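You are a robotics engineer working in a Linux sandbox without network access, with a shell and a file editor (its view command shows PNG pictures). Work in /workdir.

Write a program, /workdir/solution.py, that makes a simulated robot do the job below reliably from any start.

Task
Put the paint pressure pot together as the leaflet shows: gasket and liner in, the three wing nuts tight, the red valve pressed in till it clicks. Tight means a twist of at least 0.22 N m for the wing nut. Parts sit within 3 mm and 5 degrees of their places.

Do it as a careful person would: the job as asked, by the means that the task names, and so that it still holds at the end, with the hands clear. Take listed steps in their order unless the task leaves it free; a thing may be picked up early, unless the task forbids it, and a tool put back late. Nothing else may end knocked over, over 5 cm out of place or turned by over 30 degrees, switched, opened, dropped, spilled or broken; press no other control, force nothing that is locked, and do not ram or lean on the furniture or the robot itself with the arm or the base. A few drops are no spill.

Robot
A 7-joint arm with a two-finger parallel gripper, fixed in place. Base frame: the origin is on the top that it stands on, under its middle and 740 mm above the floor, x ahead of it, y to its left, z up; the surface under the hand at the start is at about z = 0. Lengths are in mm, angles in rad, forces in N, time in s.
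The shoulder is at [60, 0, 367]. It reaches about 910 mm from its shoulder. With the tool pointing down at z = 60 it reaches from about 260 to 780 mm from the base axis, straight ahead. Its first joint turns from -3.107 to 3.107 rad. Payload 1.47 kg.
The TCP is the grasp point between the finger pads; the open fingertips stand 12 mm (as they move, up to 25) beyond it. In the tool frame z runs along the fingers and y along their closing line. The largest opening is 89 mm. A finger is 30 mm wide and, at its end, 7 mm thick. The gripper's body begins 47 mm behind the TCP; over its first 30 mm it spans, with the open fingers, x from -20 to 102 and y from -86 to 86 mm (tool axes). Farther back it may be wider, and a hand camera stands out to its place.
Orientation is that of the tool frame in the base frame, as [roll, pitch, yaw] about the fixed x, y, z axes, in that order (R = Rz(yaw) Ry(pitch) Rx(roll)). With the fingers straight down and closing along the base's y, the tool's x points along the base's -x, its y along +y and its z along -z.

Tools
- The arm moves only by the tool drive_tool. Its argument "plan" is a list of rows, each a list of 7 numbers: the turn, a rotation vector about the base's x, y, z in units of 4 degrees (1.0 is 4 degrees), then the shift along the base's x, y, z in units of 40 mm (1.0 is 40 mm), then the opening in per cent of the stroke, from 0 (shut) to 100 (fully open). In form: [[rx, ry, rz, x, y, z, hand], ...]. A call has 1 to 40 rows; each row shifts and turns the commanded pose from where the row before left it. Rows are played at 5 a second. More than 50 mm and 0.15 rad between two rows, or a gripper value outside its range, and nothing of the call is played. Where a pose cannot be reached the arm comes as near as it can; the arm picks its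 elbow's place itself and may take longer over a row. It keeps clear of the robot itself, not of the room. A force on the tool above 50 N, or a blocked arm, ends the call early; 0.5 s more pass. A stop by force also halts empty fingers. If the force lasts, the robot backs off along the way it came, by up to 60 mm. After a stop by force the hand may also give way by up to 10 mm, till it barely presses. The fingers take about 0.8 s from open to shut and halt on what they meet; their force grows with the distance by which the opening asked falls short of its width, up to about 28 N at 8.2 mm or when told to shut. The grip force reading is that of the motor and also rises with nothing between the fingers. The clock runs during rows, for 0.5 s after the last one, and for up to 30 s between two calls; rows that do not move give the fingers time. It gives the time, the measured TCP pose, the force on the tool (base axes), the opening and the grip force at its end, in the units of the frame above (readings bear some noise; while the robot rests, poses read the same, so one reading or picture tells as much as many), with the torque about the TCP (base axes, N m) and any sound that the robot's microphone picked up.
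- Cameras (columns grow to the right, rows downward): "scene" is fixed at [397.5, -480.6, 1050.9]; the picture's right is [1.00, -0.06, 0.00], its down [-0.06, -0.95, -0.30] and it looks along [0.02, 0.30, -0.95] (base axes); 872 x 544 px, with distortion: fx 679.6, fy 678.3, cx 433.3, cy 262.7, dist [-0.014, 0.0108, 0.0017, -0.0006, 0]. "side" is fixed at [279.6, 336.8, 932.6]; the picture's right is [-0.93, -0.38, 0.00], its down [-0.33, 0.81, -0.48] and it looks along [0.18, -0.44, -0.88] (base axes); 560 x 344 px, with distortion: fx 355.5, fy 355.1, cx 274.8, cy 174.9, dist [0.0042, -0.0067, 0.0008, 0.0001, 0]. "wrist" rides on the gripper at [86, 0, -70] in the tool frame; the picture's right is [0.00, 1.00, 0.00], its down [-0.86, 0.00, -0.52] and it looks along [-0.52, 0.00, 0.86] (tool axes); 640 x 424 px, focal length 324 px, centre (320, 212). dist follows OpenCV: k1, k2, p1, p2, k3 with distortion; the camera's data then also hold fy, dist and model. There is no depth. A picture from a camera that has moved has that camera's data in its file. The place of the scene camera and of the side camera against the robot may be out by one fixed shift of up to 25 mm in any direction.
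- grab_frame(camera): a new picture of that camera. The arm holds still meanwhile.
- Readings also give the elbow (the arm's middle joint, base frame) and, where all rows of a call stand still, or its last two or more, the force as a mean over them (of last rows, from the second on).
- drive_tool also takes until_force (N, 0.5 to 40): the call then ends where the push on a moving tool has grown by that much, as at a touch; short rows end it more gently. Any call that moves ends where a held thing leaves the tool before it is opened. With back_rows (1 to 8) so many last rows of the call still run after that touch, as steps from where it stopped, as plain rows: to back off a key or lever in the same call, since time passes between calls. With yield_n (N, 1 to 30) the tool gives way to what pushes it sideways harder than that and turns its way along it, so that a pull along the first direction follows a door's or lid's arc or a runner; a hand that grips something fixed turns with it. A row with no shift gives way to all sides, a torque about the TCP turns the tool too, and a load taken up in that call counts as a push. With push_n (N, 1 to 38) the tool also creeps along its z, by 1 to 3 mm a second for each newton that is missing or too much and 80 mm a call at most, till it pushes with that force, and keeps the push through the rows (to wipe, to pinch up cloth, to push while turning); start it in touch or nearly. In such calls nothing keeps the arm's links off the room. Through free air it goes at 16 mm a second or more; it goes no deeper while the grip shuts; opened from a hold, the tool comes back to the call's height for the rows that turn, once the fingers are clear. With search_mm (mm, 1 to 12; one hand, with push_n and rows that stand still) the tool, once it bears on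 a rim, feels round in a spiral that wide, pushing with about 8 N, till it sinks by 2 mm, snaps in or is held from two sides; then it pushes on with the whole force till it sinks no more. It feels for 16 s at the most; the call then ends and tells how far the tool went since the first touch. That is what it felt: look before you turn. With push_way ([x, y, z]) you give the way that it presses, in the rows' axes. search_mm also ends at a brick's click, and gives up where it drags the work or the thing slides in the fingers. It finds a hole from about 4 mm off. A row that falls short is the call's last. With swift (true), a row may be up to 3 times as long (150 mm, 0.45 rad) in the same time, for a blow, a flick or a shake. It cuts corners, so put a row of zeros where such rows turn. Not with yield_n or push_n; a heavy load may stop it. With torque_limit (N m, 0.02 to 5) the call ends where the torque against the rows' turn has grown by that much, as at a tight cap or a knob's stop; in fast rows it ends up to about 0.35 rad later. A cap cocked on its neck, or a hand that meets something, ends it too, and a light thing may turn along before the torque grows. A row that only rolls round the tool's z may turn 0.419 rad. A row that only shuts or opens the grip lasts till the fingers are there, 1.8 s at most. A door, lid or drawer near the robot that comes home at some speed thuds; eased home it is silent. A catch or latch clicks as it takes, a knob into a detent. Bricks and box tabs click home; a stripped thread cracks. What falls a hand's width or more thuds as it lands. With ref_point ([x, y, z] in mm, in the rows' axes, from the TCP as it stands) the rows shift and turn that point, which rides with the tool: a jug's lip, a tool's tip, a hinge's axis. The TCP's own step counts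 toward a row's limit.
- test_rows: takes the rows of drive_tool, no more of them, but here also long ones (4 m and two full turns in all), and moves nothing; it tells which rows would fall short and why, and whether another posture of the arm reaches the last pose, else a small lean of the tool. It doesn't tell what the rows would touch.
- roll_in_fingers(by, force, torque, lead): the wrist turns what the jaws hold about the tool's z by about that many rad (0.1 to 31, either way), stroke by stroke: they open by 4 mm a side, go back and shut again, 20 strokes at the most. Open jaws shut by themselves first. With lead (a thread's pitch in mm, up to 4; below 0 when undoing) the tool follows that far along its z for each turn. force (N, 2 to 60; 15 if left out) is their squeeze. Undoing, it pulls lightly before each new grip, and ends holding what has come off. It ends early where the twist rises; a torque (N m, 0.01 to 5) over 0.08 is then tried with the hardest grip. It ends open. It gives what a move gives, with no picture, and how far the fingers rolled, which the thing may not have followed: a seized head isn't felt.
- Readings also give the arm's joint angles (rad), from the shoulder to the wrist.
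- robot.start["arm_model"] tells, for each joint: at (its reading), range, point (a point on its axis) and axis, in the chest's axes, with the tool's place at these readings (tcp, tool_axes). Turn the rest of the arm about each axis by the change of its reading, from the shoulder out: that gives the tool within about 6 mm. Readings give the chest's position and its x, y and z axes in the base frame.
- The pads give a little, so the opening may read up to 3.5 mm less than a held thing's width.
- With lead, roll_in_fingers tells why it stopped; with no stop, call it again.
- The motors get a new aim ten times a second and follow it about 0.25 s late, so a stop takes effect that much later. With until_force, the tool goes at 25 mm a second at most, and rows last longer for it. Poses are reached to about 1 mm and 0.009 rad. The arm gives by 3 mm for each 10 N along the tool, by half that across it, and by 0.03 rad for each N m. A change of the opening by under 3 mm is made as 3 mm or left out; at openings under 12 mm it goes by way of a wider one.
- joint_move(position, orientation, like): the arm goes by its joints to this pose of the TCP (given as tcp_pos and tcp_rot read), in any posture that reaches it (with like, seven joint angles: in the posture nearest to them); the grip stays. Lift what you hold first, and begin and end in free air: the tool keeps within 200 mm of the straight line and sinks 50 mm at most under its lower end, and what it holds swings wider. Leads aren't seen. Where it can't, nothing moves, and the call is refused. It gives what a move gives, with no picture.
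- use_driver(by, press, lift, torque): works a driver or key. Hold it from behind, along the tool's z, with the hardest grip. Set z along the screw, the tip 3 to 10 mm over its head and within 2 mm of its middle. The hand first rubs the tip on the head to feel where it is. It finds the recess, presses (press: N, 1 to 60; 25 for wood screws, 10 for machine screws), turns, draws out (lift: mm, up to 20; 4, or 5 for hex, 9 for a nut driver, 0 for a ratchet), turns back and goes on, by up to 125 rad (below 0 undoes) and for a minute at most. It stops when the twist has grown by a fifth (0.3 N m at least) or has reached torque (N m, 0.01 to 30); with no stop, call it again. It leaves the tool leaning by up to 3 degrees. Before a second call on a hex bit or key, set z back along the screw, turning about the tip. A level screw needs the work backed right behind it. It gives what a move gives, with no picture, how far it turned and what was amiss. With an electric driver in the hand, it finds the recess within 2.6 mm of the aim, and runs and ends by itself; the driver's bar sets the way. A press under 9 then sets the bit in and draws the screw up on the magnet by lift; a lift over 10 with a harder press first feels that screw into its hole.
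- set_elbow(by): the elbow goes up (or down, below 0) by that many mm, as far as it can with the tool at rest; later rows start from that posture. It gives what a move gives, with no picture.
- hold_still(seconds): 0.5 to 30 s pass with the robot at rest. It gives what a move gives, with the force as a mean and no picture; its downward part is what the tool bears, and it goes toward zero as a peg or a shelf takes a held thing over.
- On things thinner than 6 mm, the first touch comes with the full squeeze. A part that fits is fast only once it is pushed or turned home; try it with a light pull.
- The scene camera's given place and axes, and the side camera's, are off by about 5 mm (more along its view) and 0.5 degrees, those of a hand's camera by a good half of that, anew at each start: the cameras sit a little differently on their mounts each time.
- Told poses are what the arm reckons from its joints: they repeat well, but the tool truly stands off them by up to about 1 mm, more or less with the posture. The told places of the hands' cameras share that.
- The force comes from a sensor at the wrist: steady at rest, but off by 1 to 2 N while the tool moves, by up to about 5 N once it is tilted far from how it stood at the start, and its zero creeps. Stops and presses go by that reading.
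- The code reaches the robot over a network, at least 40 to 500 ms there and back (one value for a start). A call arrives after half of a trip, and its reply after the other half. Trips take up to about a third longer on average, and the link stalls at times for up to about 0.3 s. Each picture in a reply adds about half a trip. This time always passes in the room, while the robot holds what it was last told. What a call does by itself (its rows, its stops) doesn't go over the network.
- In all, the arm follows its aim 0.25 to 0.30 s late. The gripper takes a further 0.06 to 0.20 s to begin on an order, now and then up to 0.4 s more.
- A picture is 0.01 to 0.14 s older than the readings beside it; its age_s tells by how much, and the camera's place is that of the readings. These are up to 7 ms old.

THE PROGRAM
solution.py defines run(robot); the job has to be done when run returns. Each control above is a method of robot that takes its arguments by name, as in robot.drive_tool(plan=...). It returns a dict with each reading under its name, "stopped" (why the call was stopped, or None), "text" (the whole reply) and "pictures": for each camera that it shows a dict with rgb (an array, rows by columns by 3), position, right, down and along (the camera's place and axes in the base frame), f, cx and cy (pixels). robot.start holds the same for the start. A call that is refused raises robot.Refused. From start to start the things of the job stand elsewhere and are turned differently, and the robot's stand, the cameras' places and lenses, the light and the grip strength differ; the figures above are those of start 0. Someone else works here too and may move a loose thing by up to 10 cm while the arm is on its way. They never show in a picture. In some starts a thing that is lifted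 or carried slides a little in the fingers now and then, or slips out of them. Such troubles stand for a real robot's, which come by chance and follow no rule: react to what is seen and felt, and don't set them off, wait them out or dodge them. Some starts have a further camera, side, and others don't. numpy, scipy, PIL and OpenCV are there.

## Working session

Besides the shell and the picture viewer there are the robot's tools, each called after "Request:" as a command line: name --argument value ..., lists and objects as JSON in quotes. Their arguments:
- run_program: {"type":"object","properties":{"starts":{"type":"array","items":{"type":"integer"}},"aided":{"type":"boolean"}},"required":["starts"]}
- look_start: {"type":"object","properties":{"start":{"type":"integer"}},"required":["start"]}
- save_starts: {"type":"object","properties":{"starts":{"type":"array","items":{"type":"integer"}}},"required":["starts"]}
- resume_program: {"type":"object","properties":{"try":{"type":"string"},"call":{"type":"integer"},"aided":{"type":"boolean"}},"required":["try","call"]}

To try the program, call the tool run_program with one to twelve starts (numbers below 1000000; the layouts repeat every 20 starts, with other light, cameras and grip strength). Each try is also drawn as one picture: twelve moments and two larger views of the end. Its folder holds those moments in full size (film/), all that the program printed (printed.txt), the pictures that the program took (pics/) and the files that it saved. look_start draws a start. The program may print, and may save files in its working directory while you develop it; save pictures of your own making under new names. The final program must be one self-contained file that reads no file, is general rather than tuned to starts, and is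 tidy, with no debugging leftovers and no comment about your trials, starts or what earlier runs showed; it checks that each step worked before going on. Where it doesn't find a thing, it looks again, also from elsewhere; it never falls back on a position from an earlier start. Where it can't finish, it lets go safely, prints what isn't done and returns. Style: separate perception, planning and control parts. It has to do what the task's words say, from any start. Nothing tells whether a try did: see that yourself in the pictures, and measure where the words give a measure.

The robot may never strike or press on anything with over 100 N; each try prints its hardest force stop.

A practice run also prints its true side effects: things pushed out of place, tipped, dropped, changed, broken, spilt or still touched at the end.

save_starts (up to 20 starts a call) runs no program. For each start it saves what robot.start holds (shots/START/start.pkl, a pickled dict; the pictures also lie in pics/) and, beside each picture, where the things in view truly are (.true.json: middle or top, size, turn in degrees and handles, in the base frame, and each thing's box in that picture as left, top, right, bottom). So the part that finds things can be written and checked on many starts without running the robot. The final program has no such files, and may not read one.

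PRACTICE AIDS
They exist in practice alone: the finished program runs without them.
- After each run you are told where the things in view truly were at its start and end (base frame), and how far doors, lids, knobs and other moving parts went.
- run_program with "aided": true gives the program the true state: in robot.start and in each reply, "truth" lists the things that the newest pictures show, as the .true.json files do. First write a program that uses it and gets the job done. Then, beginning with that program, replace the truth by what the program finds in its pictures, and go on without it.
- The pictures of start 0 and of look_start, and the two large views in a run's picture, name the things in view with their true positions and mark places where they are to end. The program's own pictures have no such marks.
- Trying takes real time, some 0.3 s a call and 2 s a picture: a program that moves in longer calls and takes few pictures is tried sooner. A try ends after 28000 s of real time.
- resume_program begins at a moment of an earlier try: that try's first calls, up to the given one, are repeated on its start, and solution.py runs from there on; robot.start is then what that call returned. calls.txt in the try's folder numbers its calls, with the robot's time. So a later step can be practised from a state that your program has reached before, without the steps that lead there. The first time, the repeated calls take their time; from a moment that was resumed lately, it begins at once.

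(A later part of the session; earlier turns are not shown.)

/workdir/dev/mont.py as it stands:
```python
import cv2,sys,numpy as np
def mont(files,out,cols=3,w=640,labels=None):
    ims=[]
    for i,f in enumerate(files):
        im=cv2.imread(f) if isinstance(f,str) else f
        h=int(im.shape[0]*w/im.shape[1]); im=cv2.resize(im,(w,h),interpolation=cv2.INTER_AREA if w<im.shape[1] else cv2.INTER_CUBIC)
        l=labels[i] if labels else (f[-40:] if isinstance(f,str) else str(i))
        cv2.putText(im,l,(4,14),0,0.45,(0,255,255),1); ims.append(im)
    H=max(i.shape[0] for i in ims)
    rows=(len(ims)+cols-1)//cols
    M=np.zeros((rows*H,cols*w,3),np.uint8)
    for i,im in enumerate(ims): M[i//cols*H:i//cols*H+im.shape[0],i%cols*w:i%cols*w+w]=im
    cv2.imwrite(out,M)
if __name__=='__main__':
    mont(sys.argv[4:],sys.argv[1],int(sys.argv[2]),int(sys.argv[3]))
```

Request:
run_program --starts '[20,21,22,23,24,25,26,27,28,29]' --aided true

```text
start 20: the program ran to its end; ended at 168 s after 101 calls; force stops 0; side effects: none; picture: runs/006_start20/film.png
truly, at the start (base frame, mm): blue pressure pot middle [475.0, -151.0, 68.0], turned -3.0 degrees; black gasket middle [283.0, 136.0, 20.0], turned -57.0 degrees; white liner cup middle [305.0, -96.0, 46.0], turned 152.0 degrees; pot lid middle [713.0, -247.0, 70.0], turned -32.0 degrees; red relief valve middle [568.0, -270.0, 20.0], turned 96.0 degrees; wing nut middle [779.0, -321.0, 20.0], turned 147.0 degrees; wing nut middle [643.0, -335.0, 20.0], turned -160.0 degrees; wing nut middle [704.0, -386.0, 20.0], turned 33.0 degrees; gasket board middle [321.0, 160.0, 9.0], turned -57.0 degrees; paint pot leaflet middle [732.0, 47.0, 133.0], turned -50.0 degrees
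truly, at the end (base frame, mm): blue pressure pot middle [475.0, -151.0, 68.0], turned -3.0 degrees; black gasket middle [283.0, 136.0, 20.0], turned -57.0 degrees; white liner cup middle [305.0, -96.0, 46.0], turned 152.0 degrees; pot lid middle [713.0, -247.0, 70.0], turned -32.0 degrees; red relief valve middle [568.0, -270.0, 20.0], turned 96.0 degrees; wing nut middle [779.0, -321.0, 20.0], turned 147.0 degrees; wing nut middle [643.0, -335.0, 20.0], turned -160.0 degrees; wing nut middle [704.0, -386.0, 20.0], turned 33.0 degrees; lid board middle [687.0, -288.0, 39.0], turned -32.0 degrees; paint pot leaflet middle [732.0, 47.0, 133.0], turned -50.0 degrees

start 21: the program ran to its end; ended at 127 s after 85 calls; force stops 0; side effects: none; picture: runs/006_start21/film.png
truly, at the start (base frame, mm): blue pressure pot middle [395.0, -88.0, 68.0], turned 38.0 degrees; black gasket middle [189.0, 110.0, 20.0], turned -33.0 degrees; white liner cup middle [251.0, 237.0, 54.0], turned -122.0 degrees; pot lid middle [602.0, -215.0, 70.0], turned 136.0 degrees; red relief valve middle [369.0, -255.0, 20.0], turned 70.0 degrees; wing nut middle [274.0, -42.0, 12.0], turned -13.0 degrees; wing nut middle [496.0, -337.0, 12.0], turned -126.0 degrees; wing nut middle [527.0, -371.0, 12.0], turned -155.0 degrees; lid board middle [586.0, -217.0, 39.0], turned -48.0 degrees
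truly, at the end (base frame, mm): blue pressure pot middle [395.0, -88.0, 68.0], turned 38.0 degrees; black gasket middle [189.0, 110.0, 20.0], turned -33.0 degrees; white liner cup middle [251.0, 237.0, 54.0], turned -122.0 degrees; pot lid middle [602.0, -215.0, 70.0], turned 136.0 degrees; red relief valve middle [369.0, -255.0, 20.0], turned 70.0 degrees; wing nut middle [274.0, -42.0, 12.0], turned -13.0 degrees; wing nut middle [496.0, -337.0, 12.0], turned -126.0 degrees; wing nut middle [527.0, -371.0, 12.0], turned -155.0 degrees; lid board middle [586.0, -217.0, 39.0], turned -48.0 degrees

start 22: the program ran to its end; ended at 166 s after 101 calls; force stops 0; side effects: none; picture: runs/006_start22/film.png
truly, at the start (base frame, mm): blue pressure pot middle [453.0, 333.0, 68.0], turned -11.0 degrees; black gasket middle [143.0, 275.0, 20.0], turned -6.0 degrees; white liner cup middle [336.0, 181.0, 46.0], turned 65.0 degrees; pot lid middle [694.0, 326.0, 70.0], turned -9.0 degrees; red relief valve middle [538.0, 219.0, 20.0], turned -106.0 degrees; wing nut middle [593.0, 305.0, 20.0], turned -122.0 degrees; wing nut middle [693.0, 171.0, 20.0], turned 97.0 degrees; wing nut middle [743.0, 223.0, 20.0], turned 46.0 degrees; gasket board middle [148.0, 319.0, 9.0], turned -6.0 degrees
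truly, at the end (base frame, mm): blue pressure pot middle [453.0, 333.0, 68.0], turned -11.0 degrees; black gasket middle [143.0, 275.0, 20.0], turned -6.0 degrees; white liner cup middle [336.0, 181.0, 46.0], turned 65.0 degrees; pot lid middle [694.0, 326.0, 70.0], turned -9.0 degrees; red relief valve middle [538.0, 219.0, 20.0], turned -106.0 degrees; wing nut middle [593.0, 305.0, 20.0], turned -122.0 degrees; wing nut middle [693.0, 171.0, 20.0], turned 97.0 degrees; wing nut middle [743.0, 223.0, 20.0], turned 46.0 degrees; lid board middle [686.0, 279.0, 39.0], turned -9.0 degrees

start 23: the program ran to its end; ended at 191 s after 101 calls; force stops 0; side effects: none; picture: runs/006_start23/film.png
truly, at the start (base frame, mm): blue pressure pot middle [441.0, -26.0, 68.0], turned -119.0 degrees; black gasket middle [224.0, 196.0, 20.0], turned -66.0 degrees; white liner cup middle [389.0, 144.0, 49.0], turned 98.0 degrees; pot lid middle [646.0, -145.0, 68.0], turned -26.0 degrees; red relief valve middle [411.0, -255.0, 20.0], turned -163.0 degrees; wing nut middle [603.0, -400.0, 12.0], turned -70.0 degrees; wing nut middle [576.0, -279.0, 20.0], turned 55.0 degrees; wing nut middle [625.0, -314.0, 20.0], turned -163.0 degrees; lid board middle [629.0, -226.0, 39.0], turned -45.0 degrees
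truly, at the end (base frame, mm): blue pressure pot middle [441.0, -26.0, 68.0], turned -119.0 degrees; black gasket middle [224.0, 196.0, 20.0], turned -66.0 degrees; white liner cup middle [389.0, 144.0, 49.0], turned 98.0 degrees; pot lid middle [646.0, -145.0, 68.0], turned -26.0 degrees; red relief valve middle [411.0, -255.0, 20.0], turned -163.0 degrees; wing nut middle [603.0, -400.0, 12.0], turned -70.0 degrees; wing nut middle [576.0, -279.0, 20.0], turned 55.0 degrees; wing nut middle [625.0, -314.0, 20.0], turned -163.0 degrees; lid board middle [629.0, -226.0, 39.0], turned -45.0 degrees

start 24: the program ran to its end; ended at 161 s after 93 calls; force stops 0; side effects: none; picture: runs/006_start24/film.png
truly, at the start (base frame, mm): blue pressure pot middle [491.0, 100.0, 68.0], turned -87.0 degrees; black gasket middle [184.0, 144.0, 20.0], turned 5.0 degrees; white liner cup middle [335.0, 128.0, 46.0], turned -43.0 degrees; pot lid middle [764.0, 204.0, 70.0], turned -5.0 degrees; red relief valve middle [679.0, 261.0, 28.0], turned 156.0 degrees; wing nut middle [560.0, 277.0, 12.0], turned 62.0 degrees; wing nut middle [739.0, 18.0, 12.0], turned 145.0 degrees; wing nut middle [818.0, 76.0, 20.0], turned 60.0 degrees; gasket board middle [180.0, 189.0, 9.0], turned 5.0 degrees; paint pot leaflet middle [513.0, 429.0, 133.0], turned -1.0 degrees
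truly, at the end (base frame, mm): blue pressure pot middle [491.0, 100.0, 68.0], turned -87.0 degrees; black gasket middle [184.0, 144.0, 20.0], turned 5.0 degrees; white liner cup middle [335.0, 128.0, 46.0], turned -43.0 degrees; pot lid middle [764.0, 204.0, 70.0], turned -5.0 degrees; red relief valve middle [679.0, 261.0, 28.0], turned 156.0 degrees; wing nut middle [560.0, 277.0, 12.0], turned 62.0 degrees; wing nut middle [739.0, 18.0, 12.0], turned 145.0 degrees; wing nut middle [818.0, 76.0, 20.0], turned 60.0 degrees; lid board middle [759.0, 157.0, 39.0], turned -5.0 degrees; paint pot leaflet middle [513.0, 429.0, 133.0], turned -1.0 degrees

start 25: the program ran to its end; ended at 166 s after 93 calls; force stops 0; side effects: none; picture: runs/006_start25/film.png
truly, at the start (base frame, mm): blue pressure pot middle [425.0, -80.0, 68.0], turned 5.0 degrees; black gasket middle [237.0, 134.0, 20.0], turned -43.0 degrees; white liner cup middle [502.0, 90.0, 46.0], turned -125.0 degrees; pot lid middle [699.0, -228.0, 70.0], turned -45.0 degrees; red relief valve middle [774.0, -357.0, 20.0], turned 82.0 degrees; wing nut middle [483.0, -230.0, 12.0], turned 8.0 degrees; wing nut middle [612.0, -315.0, 20.0], turned 55.0 degrees; wing nut middle [658.0, -361.0, 20.0], turned 20.0 degrees; lid board middle [665.0, -262.0, 39.0], turned -45.0 degrees
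truly, at the end (base frame, mm): blue pressure pot middle [425.0, -80.0, 68.0], turned 5.0 degrees; black gasket middle [237.0, 134.0, 20.0], turned -43.0 degrees; white liner cup middle [502.0, 90.0, 46.0], turned -125.0 degrees; pot lid middle [699.0, -228.0, 70.0], turned -45.0 degrees; red relief valve middle [774.0, -357.0, 20.0], turned 82.0 degrees; wing nut middle [483.0, -230.0, 12.0], turned 8.0 degrees; wing nut middle [612.0, -315.0, 20.0], turned 55.0 degrees; wing nut middle [658.0, -361.0, 20.0], turned 20.0 degrees; lid board middle [665.0, -262.0, 39.0], turned -45.0 degrees

start 26: the program ran to its end; ended at 168 s after 93 calls; force stops 0; side effects: none; picture: runs/006_start26/film.png
truly, at the start (base frame, mm): blue pressure pot middle [424.0, -162.0, 68.0], turned -34.0 degrees; black gasket middle [223.0, 95.0, 20.0], turned -47.0 degrees; white liner cup middle [324.0, -41.0, 46.0], turned 120.0 degrees; pot lid middle [681.0, -276.0, 70.0], turned -51.0 degrees; red relief valve middle [769.0, -347.0, 20.0], turned -45.0 degrees; wing nut middle [606.0, -147.0, 12.0], turned 29.0 degrees; wing nut middle [591.0, -367.0, 20.0], turned 160.0 degrees; wing nut middle [628.0, -405.0, 20.0], turned 14.0 degrees
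truly, at the end (base frame, mm): blue pressure pot middle [424.0, -162.0, 68.0], turned -34.0 degrees; black gasket middle [223.0, 95.0, 20.0], turned -47.0 degrees; white liner cup middle [324.0, -41.0, 46.0], turned 120.0 degrees; pot lid middle [681.0, -276.0, 70.0], turned -51.0 degrees; red relief valve middle [769.0, -347.0, 20.0], turned -45.0 degrees; wing nut middle [606.0, -147.0, 12.0], turned 29.0 degrees; wing nut middle [591.0, -367.0, 20.0], turned 160.0 degrees; wing nut middle [628.0, -405.0, 20.0], turned 14.0 degrees; lid board middle [644.0, -306.0, 39.0], turned -51.0 degrees

start 27: the program ran to its end; ended at 167 s after 93 calls; force stops 0; side effects: none; picture: runs/006_start27/film.png
truly, at the start (base frame, mm): blue pressure pot middle [468.0, 135.0, 68.0], turned -13.0 degrees; black gasket middle [180.0, 196.0, 20.0], turned -33.0 degrees; white liner cup middle [259.0, 312.0, 54.0], turned -91.0 degrees; pot lid middle [766.0, 277.0, 50.0], turned 144.0 degrees; red relief valve middle [542.0, 16.0, 20.0], turned 164.0 degrees; wing nut middle [853.0, 50.0, 12.0], turned 164.0 degrees; wing nut middle [711.0, 117.0, 20.0], turned 101.0 degrees; wing nut middle [759.0, 62.0, 12.0], turned 78.0 degrees; paint pot leaflet middle [394.0, 489.0, 133.0], turned -1.0 degrees; gasket board middle [205.0, 234.0, 9.0], turned -33.0 degrees
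truly, at the end (base frame, mm): blue pressure pot middle [468.0, 135.0, 68.0], turned -13.0 degrees; black gasket middle [180.0, 196.0, 20.0], turned -33.0 degrees; white liner cup middle [259.0, 312.0, 54.0], turned -91.0 degrees; pot lid middle [766.0, 277.0, 50.0], turned 144.0 degrees; red relief valve middle [542.0, 16.0, 20.0], turned 164.0 degrees; wing nut middle [853.0, 50.0, 12.0], turned 164.0 degrees; wing nut middle [711.0, 117.0, 20.0], turned 101.0 degrees; wing nut middle [759.0, 62.0, 12.0], turned 78.0 degrees; lid board middle [710.0, 192.0, 39.0], turned 1.0 degrees; gasket board middle [205.0, 234.0, 9.0], turned -33.0 degrees

start 28: the program ran to its end; ended at 152 s after 93 calls; force stops 0; side effects: none; picture: runs/006_start28/film.png
truly, at the start (base frame, mm): blue pressure pot middle [332.0, -11.0, 68.0], turned -88.0 degrees; black gasket middle [181.0, 148.0, 20.0], turned -51.0 degrees; white liner cup middle [282.0, 293.0, 50.0], turned -2.0 degrees; pot lid middle [628.0, -157.0, 70.0], turned -45.0 degrees; red relief valve middle [613.0, -15.0, 20.0], turned -128.0 degrees; wing nut middle [627.0, -374.0, 12.0], turned 51.0 degrees; wing nut middle [559.0, -226.0, 20.0], turned -27.0 degrees; wing nut middle [608.0, -280.0, 20.0], turned -22.0 degrees
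truly, at the end (base frame, mm): blue pressure pot middle [332.0, -11.0, 68.0], turned -88.0 degrees; black gasket middle [181.0, 148.0, 20.0], turned -51.0 degrees; white liner cup middle [282.0, 293.0, 50.0], turned -2.0 degrees; pot lid middle [628.0, -157.0, 70.0], turned -45.0 degrees; red relief valve middle [613.0, -15.0, 20.0], turned -128.0 degrees; wing nut middle [627.0, -374.0, 12.0], turned 51.0 degrees; wing nut middle [559.0, -226.0, 20.0], turned -27.0 degrees; wing nut middle [608.0, -280.0, 20.0], turned -22.0 degrees; lid board middle [594.0, -191.0, 39.0], turned -45.0 degrees

start 29: the program ran to its end; ended at 176 s after 101 calls; force stops 0; side effects: none; picture: runs/006_start29/film.png
truly, at the start (base frame, mm): blue pressure pot middle [433.0, -10.0, 68.0], turned 166.0 degrees; black gasket middle [224.0, 195.0, 20.0], turned -53.0 degrees; white liner cup middle [288.0, 322.0, 54.0], turned 147.0 degrees; pot lid middle [668.0, -195.0, 70.0], turned -45.0 degrees; red relief valve middle [674.0, -324.0, 28.0], turned 76.0 degrees; wing nut middle [457.0, -299.0, 12.0], turned 14.0 degrees; wing nut middle [607.0, -305.0, 20.0], turned 138.0 degrees; wing nut middle [595.0, -365.0, 12.0], turned 107.0 degrees; paint pot leaflet middle [644.0, 124.0, 133.0], turned -44.0 degrees; lid board middle [634.0, -229.0, 39.0], turned -45.0 degrees
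truly, at the end (base frame, mm): blue pressure pot middle [433.0, -10.0, 68.0], turned 166.0 degrees; black gasket middle [224.0, 195.0, 20.0], turned -53.0 degrees; white liner cup middle [288.0, 322.0, 54.0], turned 147.0 degrees; pot lid middle [668.0, -195.0, 70.0], turned -45.0 degrees; red relief valve middle [674.0, -324.0, 28.0], turned 76.0 degrees; wing nut middle [457.0, -299.0, 12.0], turned 14.0 degrees; wing nut middle [607.0, -305.0, 20.0], turned 138.0 degrees; wing nut middle [595.0, -365.0, 12.0], turned 107.0 degrees; lid board middle [634.0, -229.0, 39.0], turned -45.0 degrees; paint pot leaflet middle [644.0, 124.0, 133.0], turned -44.0 degrees
```

Request:
run_program --starts '[30,31,33,34,35,36,37,38,39]' --aided true

```text
start 30: the program ran to its end; ended at 158 s after 93 calls; force stops 0; side effects: none; picture: runs/007_start30/film.png
truly, at the start (base frame, mm): blue pressure pot middle [436.0, -92.0, 68.0], turned 45.0 degrees; black gasket middle [283.0, 52.0, 20.0], turned -43.0 degrees; white liner cup middle [496.0, 138.0, 46.0], turned -54.0 degrees; pot lid middle [699.0, -228.0, 70.0], turned -45.0 degrees; red relief valve middle [522.0, -247.0, 20.0], turned -52.0 degrees; wing nut middle [758.0, -369.0, 12.0], turned -22.0 degrees; wing nut middle [618.0, -282.0, 20.0], turned -79.0 degrees; wing nut middle [658.0, -361.0, 20.0], turned 20.0 degrees
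truly, at the end (base frame, mm): blue pressure pot middle [436.0, -92.0, 68.0], turned 45.0 degrees; black gasket middle [283.0, 52.0, 20.0], turned -43.0 degrees; white liner cup middle [496.0, 138.0, 46.0], turned -54.0 degrees; pot lid middle [699.0, -228.0, 70.0], turned -45.0 degrees; red relief valve middle [522.0, -247.0, 20.0], turned -52.0 degrees; wing nut middle [758.0, -369.0, 12.0], turned -22.0 degrees; wing nut middle [618.0, -282.0, 20.0], turned -79.0 degrees; wing nut middle [658.0, -361.0, 20.0], turned 20.0 degrees; lid board middle [665.0, -262.0, 39.0], turned -45.0 degrees

start 31: the program ran to its end; ended at 177 s after 101 calls; force stops 0; side effects: none; picture: runs/007_start31/film.png
truly, at the start (base frame, mm): blue pressure pot middle [451.0, 294.0, 68.0], turned -154.0 degrees; black gasket middle [149.0, 303.0, 20.0], turned -26.0 degrees; white liner cup middle [329.0, 140.0, 46.0], turned 24.0 degrees; pot lid middle [705.0, 333.0, 70.0], turned 0.0 degrees; red relief valve middle [622.0, 209.0, 28.0], turned 154.0 degrees; wing nut middle [657.0, 433.0, 12.0], turned -92.0 degrees; wing nut middle [711.0, 162.0, 13.0], turned -98.0 degrees; wing nut middle [751.0, 211.0, 20.0], turned -65.0 degrees
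truly, at the end (base frame, mm): blue pressure pot middle [451.0, 294.0, 68.0], turned -154.0 degrees; black gasket middle [149.0, 303.0, 20.0], turned -26.0 degrees; white liner cup middle [329.0, 140.0, 46.0], turned 24.0 degrees; pot lid middle [705.0, 333.0, 70.0], turned 0.0 degrees; red relief valve middle [622.0, 209.0, 28.0], turned 154.0 degrees; wing nut middle [657.0, 433.0, 12.0], turned -92.0 degrees; wing nut middle [711.0, 162.0, 13.0], turned -98.0 degrees; wing nut middle [751.0, 211.0, 20.0], turned -65.0 degrees; lid board middle [705.0, 285.0, 39.0], turned 0.0 degrees

start 33: the program ran to its end; ended at 182 s after 101 calls; force stops 0; side effects: none; picture: runs/007_start33/film.png
truly, at the start (base frame, mm): blue pressure pot middle [530.0, -42.0, 68.0], turned -101.0 degrees; black gasket middle [278.0, 98.0, 20.0], turned -66.0 degrees; white liner cup middle [349.0, 216.0, 54.0], turned -85.0 degrees; pot lid middle [728.0, -268.0, 70.0], turned -44.0 degrees; red relief valve middle [642.0, -229.0, 28.0], turned -158.0 degrees; wing nut middle [585.0, -203.0, 12.0], turned 169.0 degrees; wing nut middle [626.0, -359.0, 20.0], turned -17.0 degrees; wing nut middle [716.0, -393.0, 20.0], turned 123.0 degrees; gasket board middle [320.0, 116.0, 9.0], turned -66.0 degrees
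truly, at the end (base frame, mm): blue pressure pot middle [530.0, -42.0, 68.0], turned -101.0 degrees; black gasket middle [278.0, 98.0, 20.0], turned -66.0 degrees; white liner cup middle [349.0, 216.0, 54.0], turned -85.0 degrees; pot lid middle [728.0, -268.0, 70.0], turned -44.0 degrees; red relief valve middle [642.0, -229.0, 28.0], turned -158.0 degrees; wing nut middle [585.0, -203.0, 12.0], turned 169.0 degrees; wing nut middle [626.0, -359.0, 20.0], turned -17.0 degrees; wing nut middle [716.0, -393.0, 20.0], turned 123.0 degrees; lid board middle [694.0, -302.0, 39.0], turned -44.0 degrees; paint pot leaflet middle [746.0, 95.0, 133.0], turned -42.0 degrees

start 34: the program ran to its end; ended at 145 s after 93 calls; force stops 0; side effects: none; picture: runs/007_start34/film.png
truly, at the start (base frame, mm): blue pressure pot middle [393.0, 30.0, 68.0], turned 159.0 degrees; black gasket middle [192.0, 176.0, 20.0], turned -32.0 degrees; white liner cup middle [248.0, 336.0, 50.0], turned 173.0 degrees; pot lid middle [587.0, -117.0, 70.0], turned -44.0 degrees; red relief valve middle [650.0, -304.0, 20.0], turned -75.0 degrees; wing nut middle [718.0, -86.0, 12.0], turned -77.0 degrees; wing nut middle [527.0, -192.0, 20.0], turned 173.0 degrees; wing nut middle [525.0, -261.0, 20.0], turned -69.0 degrees; lid board middle [553.0, -151.0, 39.0], turned -44.0 degrees
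truly, at the end (base frame, mm): blue pressure pot middle [393.0, 30.0, 68.0], turned 159.0 degrees; black gasket middle [192.0, 176.0, 20.0], turned -32.0 degrees; white liner cup middle [248.0, 336.0, 50.0], turned 173.0 degrees; pot lid middle [587.0, -117.0, 70.0], turned -44.0 degrees; red relief valve middle [650.0, -304.0, 20.0], turned -75.0 degrees; wing nut middle [718.0, -86.0, 12.0], turned -77.0 degrees; wing nut middle [527.0, -192.0, 20.0], turned 173.0 degrees; wing nut middle [525.0, -261.0, 20.0], turned -69.0 degrees; lid board middle [553.0, -151.0, 39.0], turned -44.0 degrees

start 35: the program ran to its end; ended at 158 s after 101 calls; force stops 0; side effects: none; picture: runs/007_start35/film.png
truly, at the start (base frame, mm): blue pressure pot middle [340.0, 65.0, 68.0], turned -46.0 degrees; black gasket middle [152.0, 262.0, 20.0], turned -74.0 degrees; white liner cup middle [423.0, 166.0, 46.0], turned 118.0 degrees; pot lid middle [589.0, -111.0, 65.0], turned 29.0 degrees; red relief valve middle [441.0, -9.0, 20.0], turned 28.0 degrees; wing nut middle [532.0, 55.0, 12.0], turned -50.0 degrees; wing nut middle [512.0, -199.0, 20.0], turned 47.0 degrees; wing nut middle [551.0, -252.0, 20.0], turned 12.0 degrees
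truly, at the end (base frame, mm): blue pressure pot middle [340.0, 65.0, 68.0], turned -46.0 degrees; black gasket middle [152.0, 262.0, 20.0], turned -74.0 degrees; white liner cup middle [423.0, 166.0, 46.0], turned 118.0 degrees; pot lid middle [589.0, -111.0, 65.0], turned 29.0 degrees; red relief valve middle [441.0, -9.0, 20.0], turned 28.0 degrees; wing nut middle [532.0, 55.0, 12.0], turned -50.0 degrees; wing nut middle [512.0, -199.0, 20.0], turned 47.0 degrees; wing nut middle [551.0, -252.0, 20.0], turned 12.0 degrees; lid board middle [572.0, -154.0, 39.0], turned -53.0 degrees

start 36: the program ran to its end; ended at 160 s after 93 calls; force stops 0; side effects: none; picture: runs/007_start36/film.png
truly, at the start (base frame, mm): blue pressure pot middle [390.0, -129.0, 68.0], turned -79.0 degrees; black gasket middle [236.0, 79.0, 20.0], turned -38.0 degrees; white liner cup middle [311.0, 242.0, 49.0], turned 135.0 degrees; pot lid middle [600.0, -208.0, 70.0], turned -26.0 degrees; red relief valve middle [561.0, -83.0, 20.0], turned 135.0 degrees; wing nut middle [681.0, -327.0, 8.0], turned -135.0 degrees; wing nut middle [543.0, -326.0, 20.0], turned -104.0 degrees; wing nut middle [572.0, -367.0, 20.0], turned 110.0 degrees; paint pot leaflet middle [599.0, 158.0, 133.0], turned -50.0 degrees; gasket board middle [264.0, 115.0, 9.0], turned -38.0 degrees
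truly, at the end (base frame, mm): blue pressure pot middle [390.0, -129.0, 68.0], turned -79.0 degrees; black gasket middle [236.0, 79.0, 20.0], turned -38.0 degrees; white liner cup middle [311.0, 242.0, 49.0], turned 135.0 degrees; pot lid middle [600.0, -208.0, 70.0], turned -26.0 degrees; red relief valve middle [561.0, -83.0, 20.0], turned 135.0 degrees; wing nut middle [681.0, -327.0, 8.0], turned -135.0 degrees; wing nut middle [543.0, -326.0, 20.0], turned -104.0 degrees; wing nut middle [572.0, -367.0, 20.0], turned 110.0 degrees; lid board middle [571.0, -263.0, 39.0], turned -49.0 degrees

start 37: the program ran to its end; ended at 152 s after 93 calls; force stops 0; side effects: none; picture: runs/007_start37/film.png
truly, at the start (base frame, mm): blue pressure pot middle [441.0, -120.0, 68.0], turned 143.0 degrees; black gasket middle [194.0, 140.0, 20.0], turned -9.0 degrees; white liner cup middle [425.0, 91.0, 46.0], turned -101.0 degrees; pot lid middle [663.0, -192.0, 70.0], turned -45.0 degrees; red relief valve middle [726.0, -125.0, 20.0], turned 62.0 degrees; wing nut middle [840.0, -263.0, 12.0], turned 55.0 degrees; wing nut middle [554.0, -303.0, 20.0], turned 165.0 degrees; wing nut middle [623.0, -326.0, 20.0], turned 20.0 degrees; paint pot leaflet middle [658.0, 202.0, 133.0], turned -44.0 degrees
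truly, at the end (base frame, mm): blue pressure pot middle [441.0, -120.0, 68.0], turned 143.0 degrees; black gasket middle [194.0, 140.0, 20.0], turned -9.0 degrees; white liner cup middle [425.0, 91.0, 46.0], turned -101.0 degrees; pot lid middle [663.0, -192.0, 70.0], turned -45.0 degrees; red relief valve middle [726.0, -125.0, 20.0], turned 62.0 degrees; wing nut middle [840.0, -263.0, 12.0], turned 55.0 degrees; wing nut middle [554.0, -303.0, 20.0], turned 165.0 degrees; wing nut middle [623.0, -326.0, 20.0], turned 20.0 degrees; lid board middle [629.0, -226.0, 39.0], turned -45.0 degrees

start 38: the program ran to its end; ended at 147 s after 85 calls; force stops 0; side effects: none; picture: runs/007_start38/film.png
truly, at the start (base frame, mm): blue pressure pot middle [303.0, -255.0, 68.0], turned 117.0 degrees; black gasket middle [238.0, 74.0, 20.0], turned -75.0 degrees; white liner cup middle [220.0, -100.0, 46.0], turned -50.0 degrees; pot lid middle [341.0, -490.0, 70.0], turned -95.0 degrees; red relief valve middle [234.0, -414.0, 28.0], turned -115.0 degrees; wing nut middle [318.0, -639.0, 12.0], turned 110.0 degrees; wing nut middle [246.0, -519.0, 20.0], turned -13.0 degrees; wing nut middle [198.0, -553.0, 20.0], turned -179.0 degrees; paint pot leaflet middle [539.0, -227.0, 133.0], turned -87.0 degrees; lid board middle [293.0, -486.0, 39.0], turned -95.0 degrees
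truly, at the end (base frame, mm): blue pressure pot middle [303.0, -255.0, 68.0], turned 117.0 degrees; black gasket middle [238.0, 74.0, 20.0], turned -75.0 degrees; white liner cup middle [220.0, -100.0, 46.0], turned -50.0 degrees; pot lid middle [341.0, -490.0, 70.0], turned -95.0 degrees; red relief valve middle [234.0, -414.0, 28.0], turned -115.0 degrees; wing nut middle [318.0, -639.0, 12.0], turned 110.0 degrees; wing nut middle [246.0, -519.0, 20.0], turned -13.0 degrees; wing nut middle [198.0, -553.0, 20.0], turned -179.0 degrees; lid board middle [293.0, -486.0, 39.0], turned -95.0 degrees

start 39: the program ran to its end; ended at 151 s after 93 calls; force stops 0; side effects: none; picture: runs/007_start39/film.png
truly, at the start (base frame, mm): blue pressure pot middle [265.0, -327.0, 68.0], turned -88.0 degrees; black gasket middle [234.0, -33.0, 20.0], turned -94.0 degrees; white liner cup middle [430.0, -119.0, 46.0], turned 104.0 degrees; pot lid middle [339.0, -554.0, 70.0], turned 6.0 degrees; red relief valve middle [356.0, -455.0, 20.0], turned -106.0 degrees; wing nut middle [419.0, -412.0, 12.0], turned -145.0 degrees; wing nut middle [235.0, -648.0, 20.0], turned 55.0 degrees; wing nut middle [162.0, -649.0, 12.0], turned 92.0 degrees; gasket board middle [278.0, -36.0, 9.0], turned -94.0 degrees; paint pot leaflet middle [610.0, -374.0, 133.0], turned -95.0 degrees
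truly, at the end (base frame, mm): blue pressure pot middle [265.0, -327.0, 68.0], turned -88.0 degrees; black gasket middle [234.0, -33.0, 20.0], turned -94.0 degrees; white liner cup middle [430.0, -119.0, 46.0], turned 104.0 degrees; pot lid middle [339.0, -554.0, 70.0], turned 6.0 degrees; red relief valve middle [356.0, -455.0, 20.0], turned -106.0 degrees; wing nut middle [419.0, -412.0, 12.0], turned -145.0 degrees; wing nut middle [235.0, -648.0, 20.0], turned 55.0 degrees; wing nut middle [162.0, -649.0, 12.0], turned 92.0 degrees; lid board middle [285.0, -605.0, 39.0], turned -90.0 degrees
```

```bash
cd /workdir; python3 - <<'E'
import sys; sys.path.insert(0,'dev')
from mont import mont
import pickle,cv2,glob
ims=[];L=[]
for s,tag,k in((27,'lid',3),(35,'lid',4),(23,'lid',2),(36,'nut',2),(39,'lid',1)):
    S=pickle.load(open(glob.glob(f'runs/00*_start{s}/shots.pkl')[0],'rb'))
    for i,x in [(i,x) for i,x in enumerate(S) if x['tag']==tag][:k]:
        ims.append(x['pic']['rgb'][::-1,::-1,::-1][90:380,130:510].copy()); L.append(f'{s} {i}')
mont(ims,'tmp/a.jpg',4,480,L)
E
```

```text
(no output)
```

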